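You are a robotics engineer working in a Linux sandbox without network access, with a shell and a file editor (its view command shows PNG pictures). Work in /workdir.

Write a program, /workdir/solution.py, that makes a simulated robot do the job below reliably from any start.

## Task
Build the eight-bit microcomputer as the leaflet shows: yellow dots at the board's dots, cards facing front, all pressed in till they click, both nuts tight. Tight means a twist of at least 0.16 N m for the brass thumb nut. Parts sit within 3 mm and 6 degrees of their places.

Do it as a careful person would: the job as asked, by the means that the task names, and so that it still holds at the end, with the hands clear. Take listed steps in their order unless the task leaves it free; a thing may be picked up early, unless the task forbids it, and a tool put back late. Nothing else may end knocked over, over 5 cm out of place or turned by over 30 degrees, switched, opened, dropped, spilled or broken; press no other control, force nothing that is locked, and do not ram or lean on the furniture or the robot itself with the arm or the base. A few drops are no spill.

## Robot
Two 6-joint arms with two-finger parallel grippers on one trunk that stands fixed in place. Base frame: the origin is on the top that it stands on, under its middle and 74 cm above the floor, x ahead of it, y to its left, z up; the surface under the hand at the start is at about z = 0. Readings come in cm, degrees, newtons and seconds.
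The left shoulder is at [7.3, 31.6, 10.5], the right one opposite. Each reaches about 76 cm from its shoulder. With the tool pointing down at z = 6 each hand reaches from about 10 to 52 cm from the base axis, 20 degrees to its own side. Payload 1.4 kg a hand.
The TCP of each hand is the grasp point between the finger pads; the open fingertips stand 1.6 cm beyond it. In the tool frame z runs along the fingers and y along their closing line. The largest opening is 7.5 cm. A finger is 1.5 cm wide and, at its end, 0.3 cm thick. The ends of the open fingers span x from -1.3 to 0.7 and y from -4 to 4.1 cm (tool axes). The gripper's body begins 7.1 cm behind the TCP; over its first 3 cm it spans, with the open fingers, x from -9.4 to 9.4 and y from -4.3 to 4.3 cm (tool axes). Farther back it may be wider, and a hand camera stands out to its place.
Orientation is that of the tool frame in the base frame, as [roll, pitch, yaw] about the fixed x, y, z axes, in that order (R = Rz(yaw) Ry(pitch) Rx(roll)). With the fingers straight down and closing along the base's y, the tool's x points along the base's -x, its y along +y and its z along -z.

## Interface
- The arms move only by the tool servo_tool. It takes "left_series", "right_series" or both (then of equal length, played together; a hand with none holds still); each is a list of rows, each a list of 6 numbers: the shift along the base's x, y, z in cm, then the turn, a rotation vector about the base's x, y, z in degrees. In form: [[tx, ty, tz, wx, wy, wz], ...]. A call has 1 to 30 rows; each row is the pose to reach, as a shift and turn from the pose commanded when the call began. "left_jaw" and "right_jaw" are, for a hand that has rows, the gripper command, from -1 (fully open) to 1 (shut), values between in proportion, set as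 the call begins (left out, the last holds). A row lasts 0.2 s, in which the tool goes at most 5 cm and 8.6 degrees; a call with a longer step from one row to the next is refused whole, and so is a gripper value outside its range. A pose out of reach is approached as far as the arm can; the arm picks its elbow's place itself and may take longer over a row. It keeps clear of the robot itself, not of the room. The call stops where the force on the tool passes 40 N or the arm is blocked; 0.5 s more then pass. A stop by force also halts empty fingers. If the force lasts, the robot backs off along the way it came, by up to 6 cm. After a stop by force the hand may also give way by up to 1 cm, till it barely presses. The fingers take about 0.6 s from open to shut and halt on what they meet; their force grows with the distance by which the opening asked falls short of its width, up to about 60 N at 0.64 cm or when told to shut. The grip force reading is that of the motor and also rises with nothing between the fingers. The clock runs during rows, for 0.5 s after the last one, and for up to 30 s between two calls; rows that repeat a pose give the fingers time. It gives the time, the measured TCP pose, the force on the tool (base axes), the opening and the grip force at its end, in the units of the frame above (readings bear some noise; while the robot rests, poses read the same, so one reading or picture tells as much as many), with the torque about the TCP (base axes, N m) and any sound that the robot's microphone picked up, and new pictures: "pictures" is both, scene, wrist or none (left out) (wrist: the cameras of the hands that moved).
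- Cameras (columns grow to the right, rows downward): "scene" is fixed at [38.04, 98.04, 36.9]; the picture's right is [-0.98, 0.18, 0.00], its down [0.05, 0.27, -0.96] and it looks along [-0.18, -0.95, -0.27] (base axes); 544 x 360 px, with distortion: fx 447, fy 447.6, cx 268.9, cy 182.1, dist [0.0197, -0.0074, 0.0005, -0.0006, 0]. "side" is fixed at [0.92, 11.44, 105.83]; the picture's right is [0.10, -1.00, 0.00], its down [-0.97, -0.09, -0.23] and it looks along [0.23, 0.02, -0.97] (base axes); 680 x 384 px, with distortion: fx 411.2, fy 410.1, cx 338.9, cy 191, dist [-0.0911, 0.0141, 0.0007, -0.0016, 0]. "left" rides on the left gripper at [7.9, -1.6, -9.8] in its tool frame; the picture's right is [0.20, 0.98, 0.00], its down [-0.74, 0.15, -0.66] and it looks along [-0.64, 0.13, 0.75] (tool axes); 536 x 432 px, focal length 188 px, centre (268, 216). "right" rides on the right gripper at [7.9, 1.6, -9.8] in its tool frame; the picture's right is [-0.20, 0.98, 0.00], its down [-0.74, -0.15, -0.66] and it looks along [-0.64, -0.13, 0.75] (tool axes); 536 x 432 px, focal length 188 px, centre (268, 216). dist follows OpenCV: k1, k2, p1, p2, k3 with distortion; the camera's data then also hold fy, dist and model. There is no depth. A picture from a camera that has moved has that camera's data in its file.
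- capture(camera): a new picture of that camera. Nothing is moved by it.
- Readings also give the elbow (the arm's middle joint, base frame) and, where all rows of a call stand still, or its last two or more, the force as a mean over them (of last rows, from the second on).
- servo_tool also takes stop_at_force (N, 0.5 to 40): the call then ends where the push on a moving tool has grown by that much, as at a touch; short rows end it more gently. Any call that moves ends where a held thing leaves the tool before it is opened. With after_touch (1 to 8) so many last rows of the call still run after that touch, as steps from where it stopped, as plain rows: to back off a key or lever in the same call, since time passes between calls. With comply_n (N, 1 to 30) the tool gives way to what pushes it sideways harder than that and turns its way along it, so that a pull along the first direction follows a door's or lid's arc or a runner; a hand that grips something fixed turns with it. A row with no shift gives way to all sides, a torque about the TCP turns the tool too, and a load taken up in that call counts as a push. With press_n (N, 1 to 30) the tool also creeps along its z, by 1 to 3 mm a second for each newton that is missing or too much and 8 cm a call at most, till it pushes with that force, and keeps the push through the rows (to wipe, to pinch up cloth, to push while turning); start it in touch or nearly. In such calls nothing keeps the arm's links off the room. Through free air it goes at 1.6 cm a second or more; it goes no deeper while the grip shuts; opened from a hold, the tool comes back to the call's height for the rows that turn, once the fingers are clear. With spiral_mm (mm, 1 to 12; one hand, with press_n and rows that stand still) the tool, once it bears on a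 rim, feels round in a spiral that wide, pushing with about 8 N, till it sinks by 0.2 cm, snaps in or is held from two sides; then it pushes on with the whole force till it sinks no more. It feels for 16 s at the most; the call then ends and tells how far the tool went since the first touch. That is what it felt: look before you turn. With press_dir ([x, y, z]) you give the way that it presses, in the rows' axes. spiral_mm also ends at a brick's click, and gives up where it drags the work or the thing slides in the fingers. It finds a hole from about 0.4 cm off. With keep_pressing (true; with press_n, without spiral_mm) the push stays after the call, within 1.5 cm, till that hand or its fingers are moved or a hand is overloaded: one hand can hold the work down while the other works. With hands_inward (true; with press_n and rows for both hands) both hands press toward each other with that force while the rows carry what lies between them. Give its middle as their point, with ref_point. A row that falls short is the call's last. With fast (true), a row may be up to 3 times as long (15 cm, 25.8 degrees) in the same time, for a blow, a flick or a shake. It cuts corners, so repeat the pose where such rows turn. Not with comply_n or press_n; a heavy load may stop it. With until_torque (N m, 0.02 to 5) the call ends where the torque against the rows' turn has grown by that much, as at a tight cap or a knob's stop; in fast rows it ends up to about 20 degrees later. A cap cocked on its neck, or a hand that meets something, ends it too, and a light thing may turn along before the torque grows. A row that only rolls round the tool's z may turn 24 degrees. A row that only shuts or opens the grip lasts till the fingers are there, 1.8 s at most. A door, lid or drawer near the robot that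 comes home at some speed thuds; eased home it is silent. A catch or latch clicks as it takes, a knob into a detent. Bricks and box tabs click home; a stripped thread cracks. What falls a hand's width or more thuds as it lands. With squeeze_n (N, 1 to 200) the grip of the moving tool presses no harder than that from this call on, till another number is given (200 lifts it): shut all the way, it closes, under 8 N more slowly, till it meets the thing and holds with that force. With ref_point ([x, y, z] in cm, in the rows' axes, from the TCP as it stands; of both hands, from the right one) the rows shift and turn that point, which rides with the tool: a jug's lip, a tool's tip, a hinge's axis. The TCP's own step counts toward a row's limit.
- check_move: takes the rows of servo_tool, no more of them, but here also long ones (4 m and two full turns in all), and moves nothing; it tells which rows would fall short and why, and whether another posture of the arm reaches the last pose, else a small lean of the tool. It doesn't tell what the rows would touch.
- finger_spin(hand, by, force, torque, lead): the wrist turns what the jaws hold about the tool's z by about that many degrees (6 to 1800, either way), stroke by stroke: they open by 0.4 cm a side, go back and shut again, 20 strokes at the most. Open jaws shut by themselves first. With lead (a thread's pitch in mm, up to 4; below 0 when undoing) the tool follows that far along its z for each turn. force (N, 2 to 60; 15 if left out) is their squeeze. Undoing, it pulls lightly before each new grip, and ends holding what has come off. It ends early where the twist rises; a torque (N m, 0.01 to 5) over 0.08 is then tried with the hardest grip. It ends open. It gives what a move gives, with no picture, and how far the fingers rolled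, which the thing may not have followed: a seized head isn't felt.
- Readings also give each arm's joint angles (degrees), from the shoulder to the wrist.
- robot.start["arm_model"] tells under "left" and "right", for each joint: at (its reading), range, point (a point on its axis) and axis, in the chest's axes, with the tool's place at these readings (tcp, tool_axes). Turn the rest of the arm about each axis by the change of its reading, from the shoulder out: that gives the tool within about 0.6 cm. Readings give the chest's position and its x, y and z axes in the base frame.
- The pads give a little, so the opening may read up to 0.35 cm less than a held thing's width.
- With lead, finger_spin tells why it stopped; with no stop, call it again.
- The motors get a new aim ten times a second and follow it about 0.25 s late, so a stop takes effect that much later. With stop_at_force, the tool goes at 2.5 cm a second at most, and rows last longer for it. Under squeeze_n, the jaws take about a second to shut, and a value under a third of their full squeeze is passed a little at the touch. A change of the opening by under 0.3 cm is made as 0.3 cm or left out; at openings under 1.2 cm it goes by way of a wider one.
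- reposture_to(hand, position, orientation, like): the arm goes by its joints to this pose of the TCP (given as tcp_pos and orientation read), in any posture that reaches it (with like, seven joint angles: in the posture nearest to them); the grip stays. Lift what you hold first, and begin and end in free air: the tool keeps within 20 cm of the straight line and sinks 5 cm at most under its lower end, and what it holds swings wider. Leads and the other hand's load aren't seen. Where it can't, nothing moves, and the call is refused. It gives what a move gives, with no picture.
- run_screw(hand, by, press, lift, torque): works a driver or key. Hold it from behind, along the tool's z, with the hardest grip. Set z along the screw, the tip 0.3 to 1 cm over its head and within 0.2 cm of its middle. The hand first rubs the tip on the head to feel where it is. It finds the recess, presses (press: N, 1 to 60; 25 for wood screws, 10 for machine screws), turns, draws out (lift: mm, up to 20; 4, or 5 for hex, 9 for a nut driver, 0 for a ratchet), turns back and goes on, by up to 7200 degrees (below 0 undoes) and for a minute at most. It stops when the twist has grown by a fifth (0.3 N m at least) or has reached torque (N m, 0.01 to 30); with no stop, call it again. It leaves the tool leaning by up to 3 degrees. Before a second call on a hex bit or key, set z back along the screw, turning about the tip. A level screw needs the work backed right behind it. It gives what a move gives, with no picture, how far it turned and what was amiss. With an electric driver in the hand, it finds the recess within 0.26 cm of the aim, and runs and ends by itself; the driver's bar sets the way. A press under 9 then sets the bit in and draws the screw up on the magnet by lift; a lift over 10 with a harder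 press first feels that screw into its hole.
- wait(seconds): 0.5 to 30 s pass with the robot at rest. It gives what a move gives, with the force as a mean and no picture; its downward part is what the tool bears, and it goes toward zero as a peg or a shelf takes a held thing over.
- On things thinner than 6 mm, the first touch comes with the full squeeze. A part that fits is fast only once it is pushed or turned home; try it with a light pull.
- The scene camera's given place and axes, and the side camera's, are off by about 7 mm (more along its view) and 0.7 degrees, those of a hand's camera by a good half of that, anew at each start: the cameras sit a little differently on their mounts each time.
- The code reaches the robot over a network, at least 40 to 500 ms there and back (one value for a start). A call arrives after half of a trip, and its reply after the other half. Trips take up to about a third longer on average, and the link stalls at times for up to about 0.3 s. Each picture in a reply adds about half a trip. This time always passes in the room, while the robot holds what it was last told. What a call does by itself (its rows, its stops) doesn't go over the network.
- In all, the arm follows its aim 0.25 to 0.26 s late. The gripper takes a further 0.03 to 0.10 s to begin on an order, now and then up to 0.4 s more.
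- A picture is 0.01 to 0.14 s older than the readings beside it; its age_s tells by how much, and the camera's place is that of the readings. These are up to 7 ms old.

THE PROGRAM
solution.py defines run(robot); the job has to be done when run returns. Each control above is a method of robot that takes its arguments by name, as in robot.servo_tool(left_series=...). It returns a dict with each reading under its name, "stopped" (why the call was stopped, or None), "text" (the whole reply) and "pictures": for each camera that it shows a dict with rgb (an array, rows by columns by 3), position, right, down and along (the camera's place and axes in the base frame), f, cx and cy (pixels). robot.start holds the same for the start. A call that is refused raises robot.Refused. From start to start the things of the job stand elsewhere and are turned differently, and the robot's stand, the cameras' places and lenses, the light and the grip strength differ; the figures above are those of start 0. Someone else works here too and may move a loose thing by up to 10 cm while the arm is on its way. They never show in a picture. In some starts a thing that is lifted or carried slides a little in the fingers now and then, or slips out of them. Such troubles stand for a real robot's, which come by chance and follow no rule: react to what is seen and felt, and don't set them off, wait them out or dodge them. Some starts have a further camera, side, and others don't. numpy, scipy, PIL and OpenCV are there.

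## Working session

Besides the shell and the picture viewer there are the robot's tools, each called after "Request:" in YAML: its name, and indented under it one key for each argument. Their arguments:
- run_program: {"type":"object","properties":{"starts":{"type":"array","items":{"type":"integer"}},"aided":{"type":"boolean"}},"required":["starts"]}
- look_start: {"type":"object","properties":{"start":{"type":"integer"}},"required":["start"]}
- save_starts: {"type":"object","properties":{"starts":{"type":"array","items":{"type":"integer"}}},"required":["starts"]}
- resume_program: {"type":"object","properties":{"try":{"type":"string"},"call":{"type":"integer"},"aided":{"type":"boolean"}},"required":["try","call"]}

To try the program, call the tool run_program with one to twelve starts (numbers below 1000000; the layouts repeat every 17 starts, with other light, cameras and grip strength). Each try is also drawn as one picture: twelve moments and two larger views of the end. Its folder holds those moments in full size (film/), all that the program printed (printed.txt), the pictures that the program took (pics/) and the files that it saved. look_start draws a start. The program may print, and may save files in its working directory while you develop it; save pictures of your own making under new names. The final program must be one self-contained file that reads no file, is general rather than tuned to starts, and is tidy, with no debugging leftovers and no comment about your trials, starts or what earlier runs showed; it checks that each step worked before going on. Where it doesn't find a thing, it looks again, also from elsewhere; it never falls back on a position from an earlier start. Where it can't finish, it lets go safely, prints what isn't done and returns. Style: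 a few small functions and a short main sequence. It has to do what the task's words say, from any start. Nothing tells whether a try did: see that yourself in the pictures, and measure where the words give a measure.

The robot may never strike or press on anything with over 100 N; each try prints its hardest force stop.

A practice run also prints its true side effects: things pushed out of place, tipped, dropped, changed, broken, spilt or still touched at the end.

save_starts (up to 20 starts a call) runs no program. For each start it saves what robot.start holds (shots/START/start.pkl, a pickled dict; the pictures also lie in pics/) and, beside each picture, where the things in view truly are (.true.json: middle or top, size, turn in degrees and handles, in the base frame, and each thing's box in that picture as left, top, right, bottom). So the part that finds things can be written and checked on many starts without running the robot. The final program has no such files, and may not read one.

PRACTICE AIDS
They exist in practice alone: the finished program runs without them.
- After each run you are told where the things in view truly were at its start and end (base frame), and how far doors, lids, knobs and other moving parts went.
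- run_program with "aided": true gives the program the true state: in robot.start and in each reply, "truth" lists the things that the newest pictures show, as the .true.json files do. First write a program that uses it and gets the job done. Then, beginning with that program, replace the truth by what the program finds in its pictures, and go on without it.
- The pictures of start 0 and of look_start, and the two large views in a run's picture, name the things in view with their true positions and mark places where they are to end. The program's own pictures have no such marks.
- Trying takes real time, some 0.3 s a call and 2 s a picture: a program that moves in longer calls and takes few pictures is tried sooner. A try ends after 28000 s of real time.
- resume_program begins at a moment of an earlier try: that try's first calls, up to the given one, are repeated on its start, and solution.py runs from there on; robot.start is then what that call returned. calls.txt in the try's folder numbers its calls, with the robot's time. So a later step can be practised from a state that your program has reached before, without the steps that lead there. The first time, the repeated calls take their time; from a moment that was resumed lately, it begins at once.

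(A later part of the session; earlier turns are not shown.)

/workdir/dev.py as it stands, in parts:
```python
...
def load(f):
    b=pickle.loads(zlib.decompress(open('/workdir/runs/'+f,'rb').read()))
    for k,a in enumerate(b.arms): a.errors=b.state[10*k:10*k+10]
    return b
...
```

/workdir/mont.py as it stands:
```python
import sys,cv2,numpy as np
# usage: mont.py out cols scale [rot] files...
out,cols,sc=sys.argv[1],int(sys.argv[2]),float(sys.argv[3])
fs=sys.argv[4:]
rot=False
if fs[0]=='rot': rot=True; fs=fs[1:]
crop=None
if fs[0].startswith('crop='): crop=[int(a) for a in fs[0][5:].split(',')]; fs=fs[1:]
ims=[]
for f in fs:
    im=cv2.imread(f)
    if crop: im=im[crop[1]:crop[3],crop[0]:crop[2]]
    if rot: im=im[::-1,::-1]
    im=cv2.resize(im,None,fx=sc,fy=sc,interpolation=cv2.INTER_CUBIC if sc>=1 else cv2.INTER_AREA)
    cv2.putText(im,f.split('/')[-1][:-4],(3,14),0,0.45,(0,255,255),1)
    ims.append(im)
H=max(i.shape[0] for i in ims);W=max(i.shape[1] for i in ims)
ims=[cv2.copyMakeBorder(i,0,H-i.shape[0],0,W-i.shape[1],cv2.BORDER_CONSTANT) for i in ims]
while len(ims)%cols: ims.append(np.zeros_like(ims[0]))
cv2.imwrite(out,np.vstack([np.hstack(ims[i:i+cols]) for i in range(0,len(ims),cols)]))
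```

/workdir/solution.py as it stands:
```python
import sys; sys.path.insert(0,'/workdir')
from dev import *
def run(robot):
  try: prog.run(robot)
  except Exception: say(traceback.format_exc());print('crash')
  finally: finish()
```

```bash
cd /workdir && awk -F'[][]' '$2>=263 && $2<=560' runs/028_start74/log.txt | cut -c1-150 | grep -v "see board  w" | head -150
```

```text
[263] FIT timer real 597 cpu 75
[264]    can_reach left [ -18.51  -36.75  153.42   59.21  103.58 -107.96] True
[264]  plan timer left tilt 15 [-72.86  51.6   55.77  69.87  73.69  98.08] None 1.8s
[268]     see tray  w 0.32 q 0.39 3 [-0.04  0.03 -0.01  0.55  0.09 -0.17]
[268]     see timer  w 0.34 q 0.46 [-0.01  0.31 -0.    2.32]
[268]  grip
[270]     see tray  w 0.32 q 0.40  [ 0.1  -0.14 -0.1  -0.33 -0.    0.39]
[270]     see timer  w 0.29 q 0.41 [-0.   -0.01 -0.   -0.13]
[272]    settle 2 [-0.08 -0.   -0.07] [0.25 0.13 0.16] bias [-0.11 -0.19  0.84 -0.07 -0.04 -0.14]
[273]   height -0.06
[279]    settle 6 [-0.05  0.03  0.15] [-0.13  0.22  0.07] bias [-0.01 -0.34  0.54  0.12 -0.   -0.17]
[280]     see timer  w 0.27 q 0.43 [ 0.01  0.01 -0.    0.25]
[282]    settle 2 [-0.01 -0.02 -0.1 ] [0.09 0.23 0.02] bias [-0.06  0.28  0.02  0.37 -0.21 -0.14]
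[283]     see timer  w 0.25 q 0.39 [-0.   -0.03 -0.    0.64]
[285]    grip 3.14 31.7
[286]  insert
[290]     held w 0.23 q 0.33 moved 0.12 rel [-0.4   0.07  3.57 -0.41] true [-0.4   0.    3.53 -1.    3.  ]
[290]  gauge
[291]   !! None ["left hand out of reach, approached as far as the arm can: row 2 (row 2: the arm would meet the robot's body; short by 0.3 cm and 1.0
[293]     held w 0.24 q 0.35 moved 0.01 rel [-0.33  0.21  2.94  0.17] true [-0.3   0.2   2.83  0.    3.  ]
[295]   !! None ["left hand out of reach, approached as far as the arm can: row 2 (row 2: the arm would meet the robot's body; short by 1.0 cm and 2.0
[296]   !! None ["left hand out of reach, approached as far as the arm can: row 2 (row 2: the arm would meet the robot's body; short by 0.7 cm and 1.0
[303]    settle 10 [ 0.91 -0.51  2.07] [1.69 0.89 0.55] bias [ 0.92  3.    3.   -3.   -2.44  0.49]
[304]     held w 0.21 q 0.30 moved 0.08 rel [-0.41  0.68  3.08 -0.41] true [-0.4   0.6   3.03 -1.    3.  ]
[314]    settle 10 [ 0.98 -0.36  2.01] [1.67 0.75 0.53] bias [ 1.2   3.    3.   -3.   -2.36  0.71]
[315]     held w 0.23 q 0.33 moved 0.07 rel [-0.43  0.29  2.96 -0.16] true [-0.4   0.3   2.83  0.    2.  ]
[325]    settle 10 [ 0.97 -0.4   2.05] [2.12 0.61 0.59] bias [ 0.94  3.    3.   -3.   -2.52  0.4 ]
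[326]     held w 0.24 q 0.31 moved 0.01 rel [-0.52  0.28  3.03  0.2 ] true [-0.5   0.3   2.93  0.    3.  ]
[336]    settle 10 [ 1.02 -0.41  2.01] [1.81 0.57 0.49] bias [ 1.01  2.99  3.   -3.   -2.47  0.4 ]
[337]     held w 0.22 q 0.30 moved 0.03 rel [-0.46  0.51  2.94 -0.12] true [-0.5   0.5   2.83  0.    2.  ]
[339]    push 7 [ 0.4  1.6 -2.5] [-0.17 -0.01  1.73]
[340]     held w 0.23 q 0.30 moved 0.05 rel [ 0.16  0.29  2.01 -0.38] true [ 0.2   0.2   1.93 -1.    2.  ]
[340]   landed [0.5  0.   0.36] miss [-0.34  0.29  1.65]
[340] SETBACK the timer sits badly in the fingers
[340]  recover
[346]   confirm board ['0.27/0.39', '0.10/0.07', '0.10/0.07', '0.20/0.26', '0.27/0.40'] [ 25.59  15.59  -0.13  -0.02  -0.34 179.63]
[346]  set_down
[350]    settle 2 [ 0.04  0.2  -0.24] [ 0.22 -0.05 -0.11] bias [ 0.01 -0.16  0.57  0.02 -0.1  -0.2 ]
[354] FIT timer real 749 cpu 86
[355]    can_reach left [ -11.14  -36.42  155.59   57.91  108.95 -100.29] True
[355]  plan timer left tilt 20 [-73.51  54.14  52.6   71.73  69.54  94.94] None 2.3s
[358]     see tray  w 0.32 q 0.32 3 [-0.4  -3.15  0.05  0.29 -2.63 -0.17]
[358]     see timer NOT w 0.00 q 0.00 [ 0.  0.  0. -0.]
[358] SETBACK the timer is not where it should be
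[358]  recover
[368]     see tray  w 0.40 q 0.51 3 [ 0.47  3.34 -0.34 -0.2   2.72 -0.17]
[368]   found timer tray [  -3.67   -0.25    0.4  -179.5 ]
[368] FIT timer real 767 cpu 89
[371]    can_reach left [ -18.    -36.46  153.7    59.14  103.62 -106.99] False
[372]    can_reach left [ -11.06  -36.64  155.67   58.09  108.97 -100.14] False
[373]    can_reach left [ -4.2  -35.42 157.43  57.16 114.28 -93.02] True
[373]  plan timer left tilt 25 [-75.18  53.81  56.01  69.53  64.67  93.27] None 5.5s
[378]     see tray  w 0.32 q 0.37 3 [-0.33 -0.06  0.32  0.13  0.69  0.01]
[378]     see timer  w 0.30 q 0.42 [ 0.01 -0.11 -0.   -1.38]
[378]  grip
[380]     see tray  w 0.28 q 0.38  [ 0.08 -0.22  0.05 -0.05 -0.01  0.35]
[380]     see timer  w 0.29 q 0.42 [ 0.    0.   -0.    0.16]
[382]    settle 2 [ 0.04  0.12 -0.07] [-0.11  0.08 -0.04] bias [-0.   -0.45  1.17 -0.19  0.14 -0.09]
[383]   height -0.19
[388]    settle 5 [-0.03  0.01 -0.22] [ 0.09 -0.02 -0.23] bias [-0.05 -0.02  0.28  0.25  0.09 -0.15]
[389]     see timer  w 0.25 q 0.37 [ 0.01  0.04 -0.    0.28]
[390]    settle 1 [ 0.03 -0.    0.02] [-0.1  -0.02 -0.25] bias [-0.05 -0.02  0.28  0.25  0.09 -0.15]
[391]     see timer  w 0.25 q 0.38 [-0.07  0.   -0.   -0.1 ]
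[393]    grip 3.12 26.1
[394]  insert
[397]   !! None ["left hand out of reach, approached as far as the arm can: row 21 (row 21: the arm would meet the robot's body; short by 1.7 cm and 3
[398]     held w 0.18 q 0.24 moved 0.02 rel [-0.3  -0.1   5.61 -1.8 ] true [-0.3  -0.1   5.53 -1.    3.  ]
[398]  gauge
[399]   !! None ["left hand out of reach, approached as far as the arm can: row 7 (row 7: the arm would meet the robot's body; short by 0.5 cm and 1.0
[401]     held w 0.19 q 0.25 moved 0.01 rel [-0.39 -0.01  6.22 -1.48] true [-0.4   0.    6.03 -1.    4.  ]
[402]   !! None ["left hand out of reach, approached as far as the arm can: row 6 (row 6: the arm would meet the robot's body; short by 0.3 cm and 1.0
[403]   !! None ["left hand out of reach, approached as far as the arm can: row 4 (row 4: the arm would meet the robot's body; short by 0.3 cm and 1.0
[411]    settle 10 [ 1.4  -0.2   5.01] [4.43 0.44 1.73] bias [ 2.54  3.    3.   -3.    2.63  0.85]
[412]     held w 0.18 q 0.26 moved 0.01 rel [-0.83  0.18  6.05  0.03] true [-0.8   0.2   5.83  0.    5.  ]
[422]    settle 10 [ 1.52 -0.09  5.21] [4.73 0.3  2.2 ] bias [ 2.75  3.    3.   -3.    2.71  1.16]
[423]     held w 0.18 q 0.27 moved 0.00 rel [-0.96  0.02  6.2   0.14] true [-1.    0.    6.03  0.    6.  ]
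[433]    settle 10 [ 1.45 -0.12  5.08] [4.69 0.54 1.9 ] bias [ 2.98  3.    3.   -3.    2.77  1.39]
[434]     held w 0.16 q 0.36 moved 0.12 rel [-0.87  0.2   6.01  0.34] true [-0.9   0.1   5.83  0.    5.  ]
[444]    settle 10 [ 1.27 -0.13  4.99] [4.25 0.05 1.95] bias [ 2.29  3.    3.   -3.    2.13  0.62]
[445]     held w 0.19 q 0.26 moved 0.01 rel [-0.74  0.05  6.    0.12] true [-0.7  -0.1   5.83  0.    6.  ]
[446]   !! None ["left hand out of reach, approached as far as the arm can: row 3 (row 3: the arm would meet the robot's body; short by 0.3 cm and 0.0
[447]   !! None ["left hand out of reach, approached as far as the arm can: row 2 (row 2: the arm would meet the robot's body; short by 0.5 cm and 0.0
[449]    push 7 [-0.9  1.7 -2.7] [3.56 1.26 9.01]
[450]     held w 0.16 q 0.26 moved 0.00 rel [-4.31 -1.38 14.58 -0.75] true [-4.3  -1.5  14.23 -1.   11.  ]
[450]   landed [0.5  0.   0.36] miss [-4.81 -1.38 14.22]
[450] SETBACK the timer sits badly in the fingers
[450]  recover
[455]   confirm board ['0.26/0.39', '0.26/0.40', '0.09/0.06', '0.11/0.08', '0.10/0.07'] [ 25.67  15.49  -0.11  -0.03  -0.18 179.69]
[455]  set_down
[459]    settle 2 [-0.23  0.06 -0.02] [ 0.14  0.02 -0.26] bias [-0.24 -0.07  0.38  0.32 -0.32 -0.42]
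[463] FIT timer real 936 cpu 100
[464]    can_reach left [ -18.32  -36.18  153.64   58.81  103.57 -107.39] True
[464]  plan timer left tilt 15 [-71.81  53.98  50.63  73.71  74.53  97.4 ] None 1.7s
[467]     see tray  w 0.32 q 0.34 3 [-0.08 -0.62 -0.16  0.17 -0.51 -0.  ]
[467]     see timer  w 0.30 q 0.39 [-0.19 -0.78 -0.    0.41]
[467]  grip
[469]     see tray  w 0.29 q 0.37  [ 0.06 -0.04  0.   -0.21  0.13  0.08]
[469]     see timer  w 0.28 q 0.41 [ 0.  0. -0.  0.]
[470]    settle 1 [-0.05  0.11  0.19] [-0.07  0.37 -0.01] bias [-0.24 -0.07  0.38  0.32 -0.32 -0.42]
[471]   height -0.07
[473]    settle 2 [-0.04  0.05  0.07] [ 0.04  0.17 -0.01] bias [-0.02  0.33 -0.61  0.9  -0.06 -0.1 ]
[474]     see timer  w 0.26 q 0.35 [0.13 0.19 0.   0.25]
[479]    settle 5 [-0.06 -0.01 -0.12] [-0.06  0.1   0.04] bias [-0.13 -0.3   0.25  0.28 -0.16 -0.3 ]
[480]     see timer  w 0.25 q 0.40 [ 0.05 -0.01 -0.   -0.47]
[482]    grip 3.12 31.2
[483]  insert
[487]     held w 0.18 q 0.28 moved 0.06 rel [-0.44 -0.03  3.3  -0.46] true [-0.4  -0.1   3.23 -1.    1.  ]
[487]  gauge
[488]   !! None ["left hand out of reach, approached as far as the arm can: row 3 (row 3: the arm would meet the robot's body; short by 0.7 cm and 1.0
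[490]     held w 0.18 q 0.27 moved 0.02 rel [-0.26  0.04  2.75  0.31] true [-0.3   0.    2.73  0.    0.  ]
[492]   !! None ["left hand out of reach, approached as far as the arm can: row 2 (row 2: the arm would meet the robot's body; short by 0.6 cm and 3.0
[500]    settle 10 [ 0.92 -0.32  1.17] [1.82 0.79 0.62] bias [-1.53 -0.85  3.   -3.    0.21 -1.82]
[501]     held w 0.20 q 0.33 moved 0.00 rel [-0.39  0.31  2.08 -0.24] true [-0.4   0.2   2.03 -1.    1.  ]
[511]    settle 10 [ 0.85 -0.28  1.25] [1.85 0.68 0.52] bias [-1.65 -1.02  3.   -3.    0.17 -2.04]
[512]     held w 0.20 q 0.32 moved 0.02 rel [-0.35  0.3   2.19 -0.06] true [-0.3   0.2   2.13 -1.    1.  ]
[522]    settle 10 [ 0.9  -0.36  1.32] [1.8  0.77 0.51] bias [-1.36 -0.98  3.   -3.    0.21 -1.8 ]
[523]     held w 0.21 q 0.36 moved 0.00 rel [-0.39  0.36  2.23  0.01] true [-0.4   0.3   2.13  0.    1.  ]
[533]    settle 10 [ 0.97 -0.43  1.2 ] [1.65 0.85 0.44] bias [-1.72 -0.94  3.   -3.    0.18 -2.13]
[534]     held w 0.18 q 0.27 moved 0.01 rel [-0.46  0.44  2.19 -0.04] true [-0.5   0.4   2.13 -1.    1.  ]
[536]    push 7 [-3.1 -1.3 -3. ] [-0.27  1.23  0.1 ]
[537]     held w 0.22 q 0.30 moved 0.03 rel [ 0.05 -0.74  0.44 -0.07] true [ 0.   -0.8   0.33 -1.    3.  ]
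[537]   landed [0.5  0.   0.36] miss [-0.45 -0.74  0.08]
[537]   height -0.08
[541]     held w 0.20 q 0.27 moved 0.00 rel [-1.67  0.17  4.12 -0.08] true [-1.7   0.1   4.13 -1.    3.  ]
[551]    settle 10 [ 0.87 -0.31  1.13] [1.65 0.56 0.3 ] bias [-1.71 -0.67  3.   -3.    0.03 -2.12]
[552]     held w 0.22 q 0.32 moved 0.01 rel [-0.81  0.32  1.81 -0.23] true [-0.8   0.3   1.83 -1.    1.  ]
```

```bash
cd /workdir && ls runs/ | tail -30; ls runs/026*; cut -c1-420 runs/026*/log.txt | head -30; cat runs/026*/solution.py
```

```text
023_start20
023_start22
023_start23
023_start24
023_start25
023_start26
023_start29
023_start30
024_start34
024_start35
024_start36
024_start37
024_start38
024_start39
025_start51
025_start52
025_start53
025_start54
026_start0
027_start56
027_start58
028_start68
028_start70
028_start71
028_start73
028_start74
028_start75
028_start80
028_start82
028_start84
body.pkl
calls.txt
data.pkl
film
film.png
log.txt
pics
printed.txt
solution.py
[149] END real 53 cpu 2
import sys; sys.path.insert(0,'/workdir')
from dev import *
import re
def run(robot):
  try:
    b=Bench(robot);a=b.arms[0];a.resync();a.follow(b.rise(a,a.read,15.5));a.follow([a.solve(flat(6,30,0)@pose([28,0,15],[0,180,0]))])
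    now=chain('left',a.aim)[-1];out=[]
    for swing in (-40,):
     for h in (0.8,4,9.5,14):
      for yaw in range(0,360,45):
        for tilt in (-35,-15,0,15,35):
            Ts=[flat(6,30,swing)@pose([r,0,0])@hold(h,yaw,tilt) for r in np.arange(28,5,-1.)]
            ok=[room(joints_for('left',T))>1 for T in Ts]
            Ts=[T for T,o in zip(Ts,ok) if o]
            if len(Ts)<3: continue
            rows=[np.r_[T[:3,3]-now[:3,3],split(T@inv(now))[3:]].tolist() for T in Ts]
            try: t=robot.check_move(left_series=rows)['text']
            except robot.Refused as e: t='REF '+str(e)
            out.append((h,yaw,tilt,Ts,t))
    for y in (0,):
     for h in (0.8,9.5):
      for yaw in range(0,360,45):
        for tilt in (-25,0,25):
            Ts=[pose([x,8,0])@hold(h,yaw,tilt) for x in np.arange(24,-4,-1.)]
            Ts=[T for T in Ts if room(joints_for('left',T))>1]
            if len(Ts)<3: continue
            rows=[np.r_[T[:3,3]-now[:3,3],split(T@inv(now))[3:]].tolist() for T in Ts]
            try: t=robot.check_move(left_series=rows)['text']
            except robot.Refused as e: t='REF '+str(e)
            out.append((h,yaw,tilt,Ts,t))
    pickle.dump(out,open('body.pkl','wb'))
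  except Exception: say(traceback.format_exc());print('crash')
  finally: finish()
```

```bash
cd /workdir && grep -h "can_reach" runs/02[78]_*/log.txt | cut -c1-120 | sed 's/^\[[0-9]*\] *can_reach//' | sort | awk 'NR%2==0' | head -70; grep -c "out of reach" runs/028_*/log.txt
```

```text
 left [ -11.06  -36.64  155.67   58.09  108.97 -100.14] False
 left [ -11.61  -36.39  155.61   57.71  108.88 -100.75] True
 left [ -14.54  -24.32  133.94   73.5    93.24 -102.19] True
 left [ -18.    -36.46  153.7    59.14  103.62 -106.99] False
 left [ -18.51  -36.75  153.42   59.21  103.58 -107.96] True
 left [ -18.83  -18.34  139.33   61.57   84.82 -107.61] True
 left [ -5.   -37.32 151.18  66.22  99.06 -93.69] False
 left [ -7.49  -1.74 117.68  71.82  91.77 -25.33] True
 left [ 10.85 -27.43 135.72  64.86  83.47 -51.98] True
 left [-53.29 -15.64 138.72  62.01  86.14  37.97] True
 left [-53.5  -22.47 142.27  44.63 101.4   35.99] True
 left [-66.    10.78 101.41  62.09  82.51 -59.54] True
 right [  0.43  -8.71 134.08  47.55  90.02   5.23] True
 right [ -1.05  -4.92 134.69  61.2   89.55   3.15] True
 right [ -1.15   0.9  131.32  63.87  89.33   3.28] True
 right [ -1.29  -4.9  134.78  60.82  88.5    2.65] True
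 right [ -6.71  -4.87 131.25  48.63  89.47  -9.63] True
 right [ -8.72  -6.08 134.17  55.5   90.86 -10.7 ] True
 right [ 10.47  -6.88 133.31  47.93  90.96   7.85] True
 right [ 10.71   4.78 132.52  66.99  88.8    8.09] True
 right [ 33.33  -8.56 132.81  44.6   95.87  32.13] True
 right [ 44.35  -2.83 132.03  54.25  88.97  12.36] True
 right [ 46.96 -11.21 137.4   50.99  86.58 -42.14] True
 right [ 56.63   6.67 126.1   60.83  98.24 -31.67] True
 right [-19.83  -7.81 133.9   50.1   87.39 -16.44] True
runs/028_start68/log.txt:0
runs/028_start70/log.txt:0
runs/028_start71/log.txt:7
runs/028_start73/log.txt:0
runs/028_start74/log.txt:11
runs/028_start75/log.txt:0
runs/028_start80/log.txt:3
runs/028_start82/log.txt:1
runs/028_start84/log.txt:2
```

```bash
cd /workdir && python -c "
import pickle
o=pickle.load(open('runs/026_start0/body.pkl','rb'))
import collections,re
for x in o[5:60:12]: print(x[:3],x[4][:700]);print()
print(collections.Counter(re.sub(r'[-0-9.]+','N',x[4])[-160:] for x in o).most_common(8))
"; grep -h "out of reach" runs/028_start{71,82,84}/log.txt | cut -c1-200; grep -B6 "out of reach" runs/028_start{82,84}/log.txt | cut -c1-170 | head -40
```

```text
(0.8, 45, -35) left hand would fall short: row 16, 17, 18, 19, 20, 21, 22 (row 16: the arm would meet the robot's body; short by 0.6 cm and 0.0 degrees; no clear posture reaches the last pose from here)

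(0.8, 135, 35) left hand would fall short: row 15, 16, 17, 18, 19, 20, 21, 22, 23 (row 15: the arm would meet the robot's body; short by 1.3 cm and 0.0 degrees; no clear posture reaches the last pose from here)

(0.8, 315, 15) left hand would fall short: row 18, 19, 20, 21, 22, 23 (row 18: the arm would meet the robot's body; short by 1.2 cm and 0.0 degrees; no clear posture reaches the last pose from here)

(4, 90, -35) every row is in reach

(4, 270, -15) left hand would fall short: row 17, 18, 19, 20, 21, 22, 23 (row 17: the arm would meet the robot's body; short by 0.9 cm and 0.0 degrees; no clear posture reaches the last pose from here)

[('every row is in reach', 39), (" fall short: row N, N, N, N, N, N, N (row N: the arm would meet the robot's body; short by N cm and N degrees; no clear posture reaches the last pose from here)", 20), ("ot's body; short by N cm and N degrees; no clear posture reaches the last pose from here; it does with the tool turned by [N, N, N] degrees about the base axes)", 13), ("uld fall short: row N, N, N, N, N, N (row N: the arm would meet the robot's body; short by N cm and N degrees; no clear posture reaches the last pose from here)", 13), (", N, N, N, N, N, N, N, N, N, N, N, N (row N: the arm would meet the robot's body; short by N cm and N degrees; no clear posture reaches the last pose from here)", 12), ("left hand would fall short: row N, N (row N: the arm would meet the robot's body; short by N cm and N degrees; no clear posture reaches the last pose from here)", 7), ("and would fall short: row N, N, N, N (row N: the arm would meet the robot's body; short by N cm and N degrees; no clear posture reaches the last pose from here)", 6), (" would fall short: row N, N, N, N, N (row N: the arm would meet the robot's body; short by N cm and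 N degrees; no clear posture reaches the last pose from here)", 5)]
[821]   !! None ["left hand out of reach, approached as far as the arm can: row 5 (row 5: the arm would meet the robot's body; short by 0.6 cm and 1.0 degrees)"]
[822]   !! None ["left hand out of reach, approached as far as the arm can: row 8 (row 8: the arm would meet the robot's body; short by 0.9 cm and 1.0 degrees)"]
[823]   !! None ['left hand out of reach, approached as far as the arm can: row 7 (row 7: the arm would meet the other arm; short by 0.5 cm and 1.0 degrees)']
[825]   !! None ["left hand out of reach, approached as far as the arm can: row 8 (row 8: the arm would meet the robot's body; short by 0.7 cm and 1.0 degrees)"]
[826]   !! None ["left hand out of reach, approached as far as the arm can: row 8 (row 8: the arm would meet the robot's body; short by 0.6 cm and 1.0 degrees)"]
[831]   !! None ["left hand out of reach, approached as far as the arm can: row 3 (row 3: the arm would meet the robot's body; short by 0.5 cm and 0.0 degrees)"]
[834]   !! None ['left hand out of reach, approached as far as the arm can: row 1 (row 1: the arm would meet the other arm; short by 1.6 cm and 1.0 degrees)']
[1091]   !! None ["right hand out of reach, approached as far as the arm can: row 4 (row 4: the arm would meet the robot's body; short by 0.3 cm and 0.0 degrees)"]
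[450]   !! None ["right hand out of reach, approached as far as the arm can: row 6 (row 6: the arm would meet the robot's body; short by 0.3 cm and 0.0 degrees)"]
[471]   !! None ['right hand out of reach, approached as far as the arm can: row 2 (row 2: joint 4 at its end (1 is at the shoulder); short by 0.6 cm and 0.0 degrees)']
runs/028_start82/log.txt-[1083]    can_reach right [86.48 37.65 76.13 58.59 91.27 14.45] True
runs/028_start82/log.txt-[1083]  plan bar right tilt 5 [86.48 37.79 76.59 57.99 91.27 14.45] None 9.2s
runs/028_start82/log.txt-[1087]     see bar  w 0.33 q 0.35 [ 0.75 -1.03  0.   -1.82]
runs/028_start82/log.txt-[1087]  grip
runs/028_start82/log.txt-[1089]     see bar  w 0.23 q 0.34 [-0.01  0.54  0.   -0.08]
runs/028_start82/log.txt-[1090]    settle 1 [-0.07 -0.03  0.01] [-0.1  -0.21 -0.02] bias [ 0.   -0.32  0.21  0.19  0.07 -0.02]
runs/028_start82/log.txt:[1091]   !! None ["right hand out of reach, approached as far as the arm can: row 4 (row 4: the arm would meet the robot's body; short by 0.3 cm 
--
runs/028_start84/log.txt-[446]     see tray  w 0.28 q 0.36 3 [-0.1   0.06  0.08 -0.19  0.19  0.37]
runs/028_start84/log.txt-[446]     see relay  w 0.22 q 0.42 [-0.01  0.04 -0.    0.62]
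runs/028_start84/log.txt-[446]  grip
runs/028_start84/log.txt-[448]     see tray  w 0.25 q 0.34  [ 0.14 -0.01  0.02 -0.1  -0.16  0.39]
runs/028_start84/log.txt-[448]     see relay  w 0.18 q 0.39 [-0.  -0.  -0.  -0.6]
runs/028_start84/log.txt-[449]    settle 1 [-0.12  0.07 -0.09] [0.16 0.09 0.17] bias [-0.06 -0.37  0.58 -0.39  0.14 -0.11]
runs/028_start84/log.txt:[450]   !! None ["right hand out of reach, approached as far as the arm can: row 6 (row 6: the arm would meet the robot's body; short by 0.3 cm a
--
runs/028_start84/log.txt-[466]     held w 0.22 q 0.56 moved 0.01 rel [0.54 0.08 1.04 0.02] true [0.62 0.05 0.93 0.   3.  ]
runs/028_start84/log.txt-[468]    push 7 [-4.3 -4.8  4.3] [-0.05  0.18 -0.09]
runs/028_start84/log.txt-[469]     see board  w 0.23 q 0.56  [-0.01  0.18 -0.04  0.38  0.3  -0.33]
runs/028_start84/log.txt-[469]     held w 0.22 q 0.57 moved 0.01 rel [0.57 0.1  0.42 0.65] true [0.62 0.05 0.23 1.   4.  ]
runs/028_start84/log.txt-[469]   landed [0.5  0.   0.36] miss [0.07 0.1  0.06]
runs/028_start84/log.txt-[469]   height -0.06
runs/028_start84/log.txt:[471]   !! None ['right hand out of reach, approached as far as the arm can: row 2 (row 2: joint 4 at its end (1 is at the shoulder); short by 0.
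```

```bash
cd /workdir && awk -F'[][]' '$2>=1080 && $2<=1125' runs/028_start82/log.txt | cut -c1-170 | head -60; echo; awk -F'[][]' '$2>=783 && $2<=835' runs/028_start68/log.txt | cut -c1-170 | head -70
```

```text
[1080] FIT bar real 1760 cpu 156
[1083]    can_reach right [86.48 37.65 76.13 58.59 91.27 14.45] True
[1083]  plan bar right tilt 5 [86.48 37.79 76.59 57.99 91.27 14.45] None 9.2s
[1087]     see bar  w 0.33 q 0.35 [ 0.75 -1.03  0.   -1.82]
[1087]  grip
[1089]     see bar  w 0.23 q 0.34 [-0.01  0.54  0.   -0.08]
[1090]    settle 1 [-0.07 -0.03  0.01] [-0.1  -0.21 -0.02] bias [ 0.   -0.32  0.21  0.19  0.07 -0.02]
[1091]   !! None ["right hand out of reach, approached as far as the arm can: row 4 (row 4: the arm would meet the robot's body; short by 0.3 cm and 0.0 degrees)"]
[1091]   height 0.55
[1093]    settle 2 [-0.03 -0.    0.09] [ 0.03 -0.02  0.08] bias [-0.02  0.31  1.39 -1.39  0.01  0.08]
[1094]     see bar  w 0.22 q 0.31 [-0.01 -0.   -0.   -0.02]
[1096]    grip 1.69 51.6
[1097]  insert
[1099]     see board  w 0.29 q 0.49 3 [-0.08 -0.29  0.14 -0.04  0.02 -0.63]
[1099]     held w 0.22 q 0.46 moved 0.14 rel [ 0.17 -0.06  5.33  0.62] true [   0.2     0.05    5.2  -180.      1.  ]
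[1099]  gauge
[1102]     see board  w 0.28 q 0.46  [ 0.12  0.13  0.01  0.1  -0.2   0.09]
[1102]     held w 0.22 q 0.58 moved 0.02 rel [ 0.52 -0.21  3.34 -0.13] true [  0.57  -0.13   2.7  179.     3.  ]
[1108]    settle 6 [ 0.09 -0.01  0.3 ] [-0.4 -0.5  0.1] bias [-0.07 -1.    3.   -2.18 -0.11 -0.1 ]
[1109]     see board  w 0.29 q 0.47  [ 0.16  0.13 -0.06 -0.01  0.18  0.3 ]
[1109]     held w 0.20 q 0.52 moved 0.02 rel [ 0.39 -0.2   2.77 -0.07] true [  0.38  -0.09   2.5  179.     2.  ]
[1113]    settle 4 [0.04 0.04 0.1 ] [-0.19  0.09  0.03] bias [-0.05 -0.8   3.   -1.95 -0.33 -0.16]
[1114]     see board  w 0.28 q 0.47  [ 0.04  0.03  0.11  0.06 -0.08 -0.04]
[1114]     held w 0.22 q 0.62 moved 0.03 rel [ 0.61 -0.08  2.42  0.17] true [  0.71   0.05   2.   179.     3.  ]
[1116]   !! stopped in row 4 (right hand): the held thing left the tool; the commanded pose is now the measured one []
[1116] SETBACK the right arm was stopped in row 4 (right hand): the held thing left the tool; the commanded pose is now the measured one
[1116]  recover
[1123]   confirm bar ['0.05/0.09', '0.08/0.09', '0.12/0.14', '0.12/0.12', '0.13/0.11'] [ 36.5   -1.52  11.11  -0.48  -4.52 158.02]

[783] FIT bar real 1401 cpu 125
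[783]  plan bar left tilt 5 [  6.33  17.55 108.46  51.46  93.19  13.82] None 1.4s
[787]     see bar  w 0.37 q 0.63 [-0.68 -0.66 -0.   -0.01]
[787]  grip
[789]     see bar  w 0.27 q 0.40 [-0.23 -0.39 -0.   -0.23]
[790]    settle 1 [0.03 0.07 0.03] [-0.14 -0.2  -0.14] bias [ 0.06 -0.67  0.32  0.34 -0.07 -0.  ]
[791]   height -0.11
[792]    settle 1 [0.03 0.05 0.08] [-0.23 -0.2  -0.04] bias [ 0.06 -0.67  0.32  0.34 -0.07 -0.  ]
[793]     see bar  w 0.24 q 0.43 [ 0.12  0.47 -0.    0.23]
[794]    settle 1 [0.01 0.01 0.11] [-0.24 -0.18 -0.12] bias [ 0.06 -0.67  0.32  0.34 -0.07 -0.  ]
[795]     see bar  w 0.26 q 0.44 [-0.    0.08 -0.   -0.06]
[797]    grip 1.72 60.1
[798]  insert
[800]     see board  w 0.23 q 0.47 3 [-0.27 -0.22 -0.07  0.33  0.58  0.04]
[800]     held w 0.23 q 0.50 moved 0.06 rel [  0.42   0.5    4.02 179.89] true [0.51 0.5  3.9  0.   1.  ]
[800]  gauge
[803]     see board  w 0.23 q 0.46  [-0.16  0.12  0.03  0.06  0.01  0.34]
[803]     held w 0.23 q 0.55 moved 0.07 rel [   0.67    0.07    3.04 -179.88] true [ 0.7 -0.   2.9  1.   1. ]
[805]    settle 2 [ 0.01 -0.1  -0.05] [0.01 0.05 0.09] bias [-0.03  0.1  -0.    0.54  0.    0.02]
[806]     see board  w 0.25 q 0.46  [ 0.09 -0.    0.01  0.06 -0.08 -0.1 ]
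[806]     held w 0.23 q 0.58 moved 0.01 rel [   0.63    0.02    2.35 -179.98] true [ 0.7 -0.   2.2  1.   1. ]
[808]    push 2 [ 1.9 -1.2  3.8] [-0.   -0.12 -0.  ]
[809]     see board  w 0.21 q 0.47  [ 0.04 -0.02 -0.01 -0.07  0.11 -0.09]
[809]     held w 0.22 q 0.54 moved 0.01 rel [   0.6     0.1     1.79 -179.95] true [ 0.7 -0.   1.8  1.   0. ]
[809]   landed [0.6 0.  1.8] miss [-0.    0.1  -0.01]
[809]   height 0.01
[813]     see board  w 0.22 q 0.45  [-0.   -0.    0.02 -0.09 -0.2   0.15]
[813]     held w 0.22 q 0.53 moved 0.01 rel [  0.09   0.23   2.49 179.63] true [0.2 0.2 2.2 0.  2. ]
[819]    settle 6 [0.04 0.05 0.03] [ 0.06 -0.18 -0.01] bias [ 0.06 -0.34  0.37  0.29  0.09  0.12]
[820]     see board  w 0.24 q 0.47  [-0.12  0.   -0.02  0.14  0.17  0.06]
[820]     held w 0.23 q 0.57 moved 0.02 rel [   0.04    0.07    2.15 -179.99] true [0.1  0.01 1.9  1.   1.  ]
[822]    push 2 [-1.3  0.7  0.7] [-0.01 -0.11 -0.15]
[823]     see board  w 0.22 q 0.47  [ 0.17  0.02  0.01  0.03 -0.12 -0.14]
[823]     held w 0.23 q 0.53 moved 0.00 rel [ -0.01   0.05   0.88 179.98] true [0.1  0.01 0.7  1.   1.  ]
[823]   landed [0.  0.  1.8] miss [-0.01  0.05 -0.92]
[825]    push 2 [ 0.1 -1.1  5.4] [-0.   -0.01 -0.01]
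[828]  inspect
[829]     see board  w 0.24 q 0.45  [-0.02 -0.02  0.    0.    0.01 -0.06]
[829]     see bar  w 0.16 q 0.44 [ 0.03 -0.46 -0.11  0.26]
[829] SETBACK the bar is not in its seat
[829]  recover
```

```bash
cd /workdir && awk -F'[][]' '$2>=809 && $2<=897' runs/028_start84/log.txt | cut -c1-150 | grep -v "see board\|settle"; awk -F'[][]' '$2>=722 && $2<=1119' runs/028_start73/log.txt | cut -c1-150 | grep -v "see board\|settle" | awk 'NR<75 || NR>110'; python show.py 028_start84 897 raw 897; cp /tmp/m.png /tmp/a.png; python show.py 028_start68 829 raw 829; cp /tmp/m.png /tmp/b.png;  python show.py 028_start73 1118 raw 1118; python mont.py /tmp/m.png 1 1 /tmp/a.png /tmp/b.png /tmp/m.png
```

```text
[809] FIT bar real 1392 cpu 152
[809]  plan bar left tilt 5 [-32.21  12.86 114.    46.14  85.1  -33.4 ] None 1.3s
[814]     see bar  w 0.36 q 0.54 [ 0.58  0.7  -0.    0.98]
[814]  grip
[816]     see bar  w 0.29 q 0.50 [ 0.02 -0.33  0.    0.11]
[818]   height 0.10
[826]     see bar  w 0.24 q 0.44 [ 0.02  0.17 -0.   -0.1 ]
[828]     see bar  w 0.25 q 0.46 [-0.02 -0.01 -0.    0.02]
[830]    grip 1.72 52.5
[831]  insert
[834]     held w 0.25 q 0.49 moved 0.07 rel [-0.09 -0.28  3.73  0.21] true [-0.02 -0.27  3.6   0.    2.  ]
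[834]  gauge
[837]     held w 0.23 q 0.42 moved 0.02 rel [ 0.45 -0.22  3.09 -0.13] true [ 0.47 -0.2   2.9   0.    2.  ]
[840]     held w 0.25 q 0.50 moved 0.01 rel [0.59 0.09 2.3  0.03] true [0.53 0.11 2.   0.   2.  ]
[842]    push 2 [ 0.6 -4.4  1.6] [-0.01 -0.   -0.01]
[843]     held w 0.27 q 0.48 moved 0.06 rel [ 0.64  0.13  1.84 -0.08] true [0.64 0.03 1.8  0.   0.  ]
[843]   landed [0.6 0.  1.8] miss [0.04 0.13 0.04]
[843]   height -0.04
[847]     held w 0.23 q 0.40 moved 0.25 rel [0.29 0.18 2.9  0.61] true [ 0.35 -0.01  2.6   0.    2.  ]
[851]     held w 0.26 q 0.42 moved 0.00 rel [-0.26 -0.08  2.06 -0.41] true [-0.22 -0.3   1.9  -1.    2.  ]
[858]     held w 0.27 q 0.41 moved 0.00 rel [-0.07  0.01  2.05 -0.04] true [-0.04 -0.17  1.9   0.    2.  ]
[860]    push 2 [ 0.2 -2.8  1.9] [-0.02  0.05 -0.17]
[861]     held w 0.25 q 0.40 moved 0.00 rel [-0.05  0.24  1.09 -0.25] true [-0.06  0.03  0.9   0.    2.  ]
[861]   landed [0.  0.  1.8] miss [-0.05  0.24 -0.71]
[863]  gauge
[866]     held w 0.19 q 0.46 moved 0.43 rel [ 0.59 -0.56  3.15  0.1 ] true [ 0.58 -0.28  2.9   0.    2.  ]
[868]     held w 0.25 q 0.48 moved 0.24 rel [ 0.62  0.33  2.44 -0.31] true [ 0.6   0.32  2.1  -1.    2.  ]
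[870]     held w 0.23 q 0.39 moved 0.00 rel [ 0.65 -0.01  2.34 -0.27] true [ 0.66 -0.07  2.   -1.    3.  ]
[872]    push 2 [ 0.7 -3.3  3.1] [-0.05 -0.01 -0.  ]
[873]     held w 0.18 q 0.36 moved 0.06 rel [ 0.66 -0.01  1.84 -0.29] true [ 0.66 -0.07  1.8  -1.    1.  ]
[873]   landed [0.6 0.  1.8] miss [ 0.06 -0.01  0.04]
[873]   height -0.04
[877]     held w 0.19 q 0.42 moved 0.04 rel [ 0.13 -0.07  2.8   0.43] true [ 0.15 -0.04  2.7   0.    2.  ]
[883]     held w 0.31 q 0.43 moved 0.00 rel [-0.25 -0.04  2.12 -0.34] true [-0.26  0.    1.9  -1.    3.  ]
[888]     held w 0.27 q 0.45 moved 0.00 rel [-0.06 -0.06  2.15  0.1 ] true [-0.05 -0.07  2.    0.    2.  ]
[890]    push 2 [ 0.9 -1.1  1.1] [-0.1   0.03 -0.16]
[891]     held w 0.24 q 0.32 moved 0.01 rel [-0.02  0.07  0.91 -0.03] true [0.03 0.04 0.7  0.   3.  ]
[891]   landed [0.  0.  1.8] miss [-0.02  0.07 -0.89]
[893]    push 2 [-0.2  1.3  2.7] [-0.04 -0.01 -0.05]
[896]  inspect
[897]     see bar NOT w 0.14 q 0.40 [0. 0. 0. 0.]
[897] SETBACK the bar is not where it should be
[897]  recover
[722] FIT bar real 1317 cpu 128
[723]    can_reach left [  2.34  -0.43 128.78  50.3   89.25   7.33] True
[724]    can_reach left [-26.6  -11.53 120.02  71.56  86.35 -24.35] True
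[724]  plan bar left tilt 5 [  2.34  -0.13 129.24  49.55  89.25   7.33] None 2.3s
[728]     see bar  w 0.39 q 0.59 [-0.89 -0.92 -0.    2.56]
[728]  grip
[730]     see bar  w 0.23 q 0.42 [-0.14  0.02 -0.   -0.26]
[732]   height -0.04
[737]     see bar  w 0.25 q 0.44 [ 0.05 -0.31 -0.    0.29]
[741]     see bar  w 0.25 q 0.42 [-0.03  0.1   0.   -0.15]
[743]    grip 1.72 51.4
[744]  insert
[746]     held w 0.19 q 0.39 moved 0.10 rel [  -0.04    0.13    4.34 -179.82] true [-0.1   0.12  4.2   0.    1.  ]
[746]  gauge
[749]     held w 0.22 q 0.51 moved 0.05 rel [  0.76   0.25   3.41 179.73] true [0.7  0.19 3.3  0.   1.  ]
[752]     held w 0.32 q 0.48 moved 0.43 rel [  0.62  -0.44   2.34 179.84] true [ 0.59 -0.1   2.1   0.    1.  ]
[756]     held w 0.20 q 0.45 moved 0.04 rel [  0.62  -0.15   2.19 180.  ] true [0.61 0.3  1.8  0.   2.  ]
[758]    push 2 [-0.3  0.   6. ] [-0.02 -0.04  0.02]
[759]     held w 0.21 q 0.46 moved 0.05 rel [  0.6   -0.11   1.94 179.93] true [0.61 0.3  1.8  0.   0.  ]
[759]   landed [0.6 0.  1.8] miss [ 0.   -0.11  0.14]
[759]   height -0.14
[763]     held w 0.19 q 0.37 moved 0.04 rel [  0.18   0.15   2.5  179.89] true [0.21 0.51 2.2  0.   2.  ]
[769]     held w 0.21 q 0.43 moved 0.04 rel [  -0.01   -0.06    2.05 -179.97] true [0.01 0.32 1.9  0.   1.  ]
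[771]    push 2 [-1.4  1.4  6.3] [-0.04 -0.08  0.03]
[772]     held w 0.22 q 0.50 moved 0.03 rel [  -0.02   -0.04    1.78 -179.95] true [0.01 0.32 1.8  0.   0.  ]
[772]   landed [0.  0.  1.8] miss [-0.02 -0.04 -0.02]
[776]     held w 0.19 q 0.41 moved 0.01 rel [  0.11   0.18   2.46 179.77] true [0.11 0.51 2.3  0.   1.  ]
[782]     held w 0.20 q 0.39 moved 0.02 rel [  0.06  -0.14   2.07 179.96] true [0.1  0.21 1.9  0.   1.  ]
[786]     held w 0.26 q 0.51 moved 0.51 rel [   0.06    0.57    2.05 -179.87] true [0.11 0.41 1.9  0.   1.  ]
[788]     held w 0.24 q 0.54 moved 0.00 rel [ -0.05  -0.03   2.07 179.99] true [-0.01 -0.18  1.9   0.    1.  ]
[790]    push 2 [0.2 0.  2. ] [ 0.08 -0.16 -0.27]
[791]     held w 0.33 q 0.51 moved 0.21 rel [ -0.    -0.07   0.77 179.97] true [-0.    0.02  0.5   0.    2.  ]
[791]   landed [0.  0.  1.8] miss [-0.   -0.07 -1.03]
[793]  gauge
[796]     held w 0.22 q 0.52 moved 0.01 rel [   0.63    0.14    3.24 -179.97] true [0.6 0.2 3.2 0.  0. ]
[799]     held w 0.28 q 0.49 moved 0.04 rel [  0.54  -0.1    2.44 179.94] true [ 0.6 -0.   2.3  0.   1. ]
[801]    push 2 [-1.5  1.2  5.4] [-0.02 -0.04  0.03]
[802]     held w 0.26 q 0.40 moved 0.03 rel [  0.44  -0.09   1.79 179.94] true [ 0.5 -0.   1.8  0.   0. ]
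[802]   landed [0.6 0.  1.8] miss [-0.16 -0.09 -0.01]
[802]   height 0.01
[806]     held w 0.20 q 0.43 moved 0.02 rel [  0.21   0.5    2.5  179.57] true [0.22 0.61 2.3  0.   1.  ]
[812]     held w 0.23 q 0.45 moved 0.04 rel [  0.06   0.09   2.09 179.95] true [0.1  0.21 1.9  0.   1.  ]
[820]     held w 0.20 q 0.44 moved 0.08 rel [  -0.01    0.2     2.07 -179.99] true [0.01 0.42 1.9  0.   1.  ]
[822]    push 2 [-0.8  0.4  5.8] [-0.03 -0.05  0.03]
[823]     held w 0.21 q 0.45 moved 0.02 rel [ -0.03   0.2    1.81 179.96] true [0.01 0.42 1.8  0.   0.  ]
[823]   landed [-0.    0.22  1.8 ] miss [-0.03 -0.02  0.01]
[827]     held w 0.21 q 0.49 moved 0.02 rel [   0.25    0.08    2.55 -179.78] true [0.21 0.31 2.3  1.   1.  ]
[830]     held w 0.22 q 0.48 moved 0.01 rel [  0.03  -0.31   2.17 179.88] true [-0.01 -0.08  2.    0.    1.  ]
[836]     held w 0.26 q 0.47 moved 0.02 rel [  0.05  -0.22   2.11 179.97] true [0.1  0.01 1.9  0.   1.  ]
[838]    push 2 [-0.7 -0.5  1.1] [ 0.01 -0.11 -0.26]
[839]     held w 0.23 q 0.50 moved 0.11 rel [ -0.07  -0.12   0.74 179.81] true [-0.    0.02  0.4   0.    2.  ]
[839]   landed [ 0.   -0.22  1.8 ] miss [-0.07  0.1  -1.06]
[841]    push 2 [-3.3  1.3  7. ] [-0.    0.    0.01]
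[844]  inspect
[845]     see bar  w 0.18 q 0.48 [ 0.02 -0.07 -0.02  0.12]
[845] FIT back nut real 1485 cpu 146
[845]  plan back nut right tilt 5 [25.25 38.4  76.01 70.   87.36 -3.72] [41.  3.  0.  0.  0.  0.] 1.0s
[851]     see tray  w 0.36 q 0.47 3 [-0.12  0.41 -0.32  0.47  0.99  0.03]
[851]     see back nut  w 0.51 q 0.44 [ 0.01 -0.03 -0.   -0.  ]
[851]  grip
[853]     see tray  w 0.32 q 0.43  [-0.01  0.02 -0.04 -0.01  0.12 -0.04]
[853]     see back nut  w 0.40 q 0.36 [-0.03  0.06 -0.   -0.  ]
[855]   height -0.16
[859]     see back nut  w 0.29 q 0.37 [ 0.13 -0.02 -0.   -0.  ]
[861]    grip 2.28 50.7
[862]  set_down
[869]  plan back nut left tilt 5 [-34.63  44.71  64.71  69.59  86.03 -31.85] None 1.0s
[875]     see back nut  w 0.33 q 0.33 [-0.26  0.06 -0.   -0.  ]
[875]  grip
[877]     see back nut  w 0.33 q 0.34 [ 0.03  0.06 -0.    0.  ]
[880]   height -0.39
[884]     see back nut  w 0.31 q 0.43 [-0.19 -0.   -0.    0.  ]
[888]     see back nut  w 0.24 q 0.41 [ 0.   -0.01 -0.    0.  ]
[890]    grip 2.28 50.9
[961]    turn 0.07 [-0.44  0.93 -1.59  0.29 -0.71  3.13] 2.28
[962]    turn 0.06 [-0.53  1.02 -1.76 -0.76 -0.82  3.14] 2.28
[963]    turn 0.07 [-0.47  0.99 -1.71  0.4  -0.65  3.5 ] 2.28
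[964]    turn 0.04 [-0.58  0.98 -1.7   0.04 -0.75  3.19] 2.28
[965]    turn 0.09 [-0.6   0.92 -1.64  0.4  -0.71  3.56] 2.28
[966]    turn 0.06 [-0.63  1.   -1.93  0.06 -0.69  3.65] 2.28
[967]    turn 0.09 [-0.54  0.91 -1.57  0.4  -0.69  2.94] 2.28
[968]    turn 0.07 [-0.57 -0.86 -1.94 -0.1  -0.61  3.32] 2.28
[969]    turn 0.09 [-0.65 -0.04 -2.07  0.91 -0.21  3.35] 2.28
[970]    turn 0.06 [-0.63  0.76 -1.61  0.59 -0.71  2.89] 2.28
[971]    turn 0.07 [-0.67 -1.6  -1.73  0.66 -0.71  3.06] 2.28
[972]    turn 0.07 [-0.64 -1.72 -1.6   0.61 -0.68  3.11] 2.28
[973]    turn 0.06 [-0.72 -1.82 -1.47  0.61 -0.67  3.35] 2.28
[974]    turn 0.09 [-0.67 -1.92  0.28  0.53 -0.6   3.32] 2.28
[975]    turn 0.08 [-0.76 -1.98  0.45 -0.16 -0.22  3.43] 2.28
[976]    turn 0.04 [-0.78 -1.94  0.34 -0.26 -0.78  3.22] 2.28
[977]    turn 0.04 [-0.68 -1.93  0.34  0.7  -0.69  3.05] 2.28
[978]    turn 0.08 [-0.64 -1.94  0.37  0.7  -0.7   3.  ] 2.28
[979]    turn 0.1 [-0.67 -2.04  0.51  0.65 -0.72  3.18] 2.28
[980]    turn 0.08 [-0.66 -2.01  0.48  0.59 -0.72  3.19] 2.28
[981]    turn 0.08 [-0.63 -2.12  0.66  0.56 -0.69  3.23] 2.28
[982]    turn 0.05 [-0.64 -2.23  0.75 -0.31 -0.7   3.32] 2.28
[983]    turn 0.06 [-0.63 -2.24  0.77  0.41 -0.7   3.22] 2.28
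[984]    turn 0.06 [-0.64 -2.15  0.71  0.24 -0.76  3.19] 2.28
[985]    turn 0.08 [-0.59 -2.12  0.73  0.72 -0.77  3.44] 2.28
[986]    turn 0.07 [-0.55 -2.07  0.7   0.69 -0.8   2.86] 2.28
[997]    grip 2.28 51.4
[1001]    turn 0.09 [-0.48 -1.76  0.7  -0.61  0.09  2.98] 2.28
[1011]    grip 2.24 51.2
[1015]    turn 0.11 [-0.7  -1.44  1.58 -1.48 -0.46  3.01] 2.24
[1026]    grip 2.21 51.0
[1030]    turn 0.1 [-0.58 -1.47  0.76 -0.65 -0.29  2.84] 2.21
[1041]    grip 2.23 50.9
[1045]    turn 0.09 [-0.43 -1.65  0.68 -0.62  0.03  2.88] 2.23
[1055]    grip 2.24 51.2
[1059]    turn 0.08 [-0.51 -1.7   0.83 -0.76 -0.46  2.89] 2.24
[1069]    grip 2.26 50.3
[1073]    turn 0.08 [-0.56 -2.    0.85 -0.75  0.01  3.15] 2.26
[1083]    grip 2.28 51.2
[1087]    turn 0.07 [-0.5  -2.13  0.75 -0.61  0.05  3.16] 2.28
[1097]    grip 2.28 50.5
[1101]    turn 0.11 [-0.46 -1.91  0.62 -0.47 -0.21  3.23] 2.28
[1112]    grip 2.28 50.9
[1113]   !! stopped in row 21 (left hand): the torque grew by the amount asked; the commanded pose is now the measured one []
[1113]    turn -0.1 [0. 0. 0. 0. 0. 0.] 2.26
[1114]    turn 0.47 [-0.84  1.17 -0.64 -1.85 -0.82  3.65] 2.26
[1117]  inspect
[1118]     see back nut NOT w 0.07 q 0.44 [0. 0. 0. 0.]
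[1118] SETBACK the back nut is not where it should be
[1118]  recover
```

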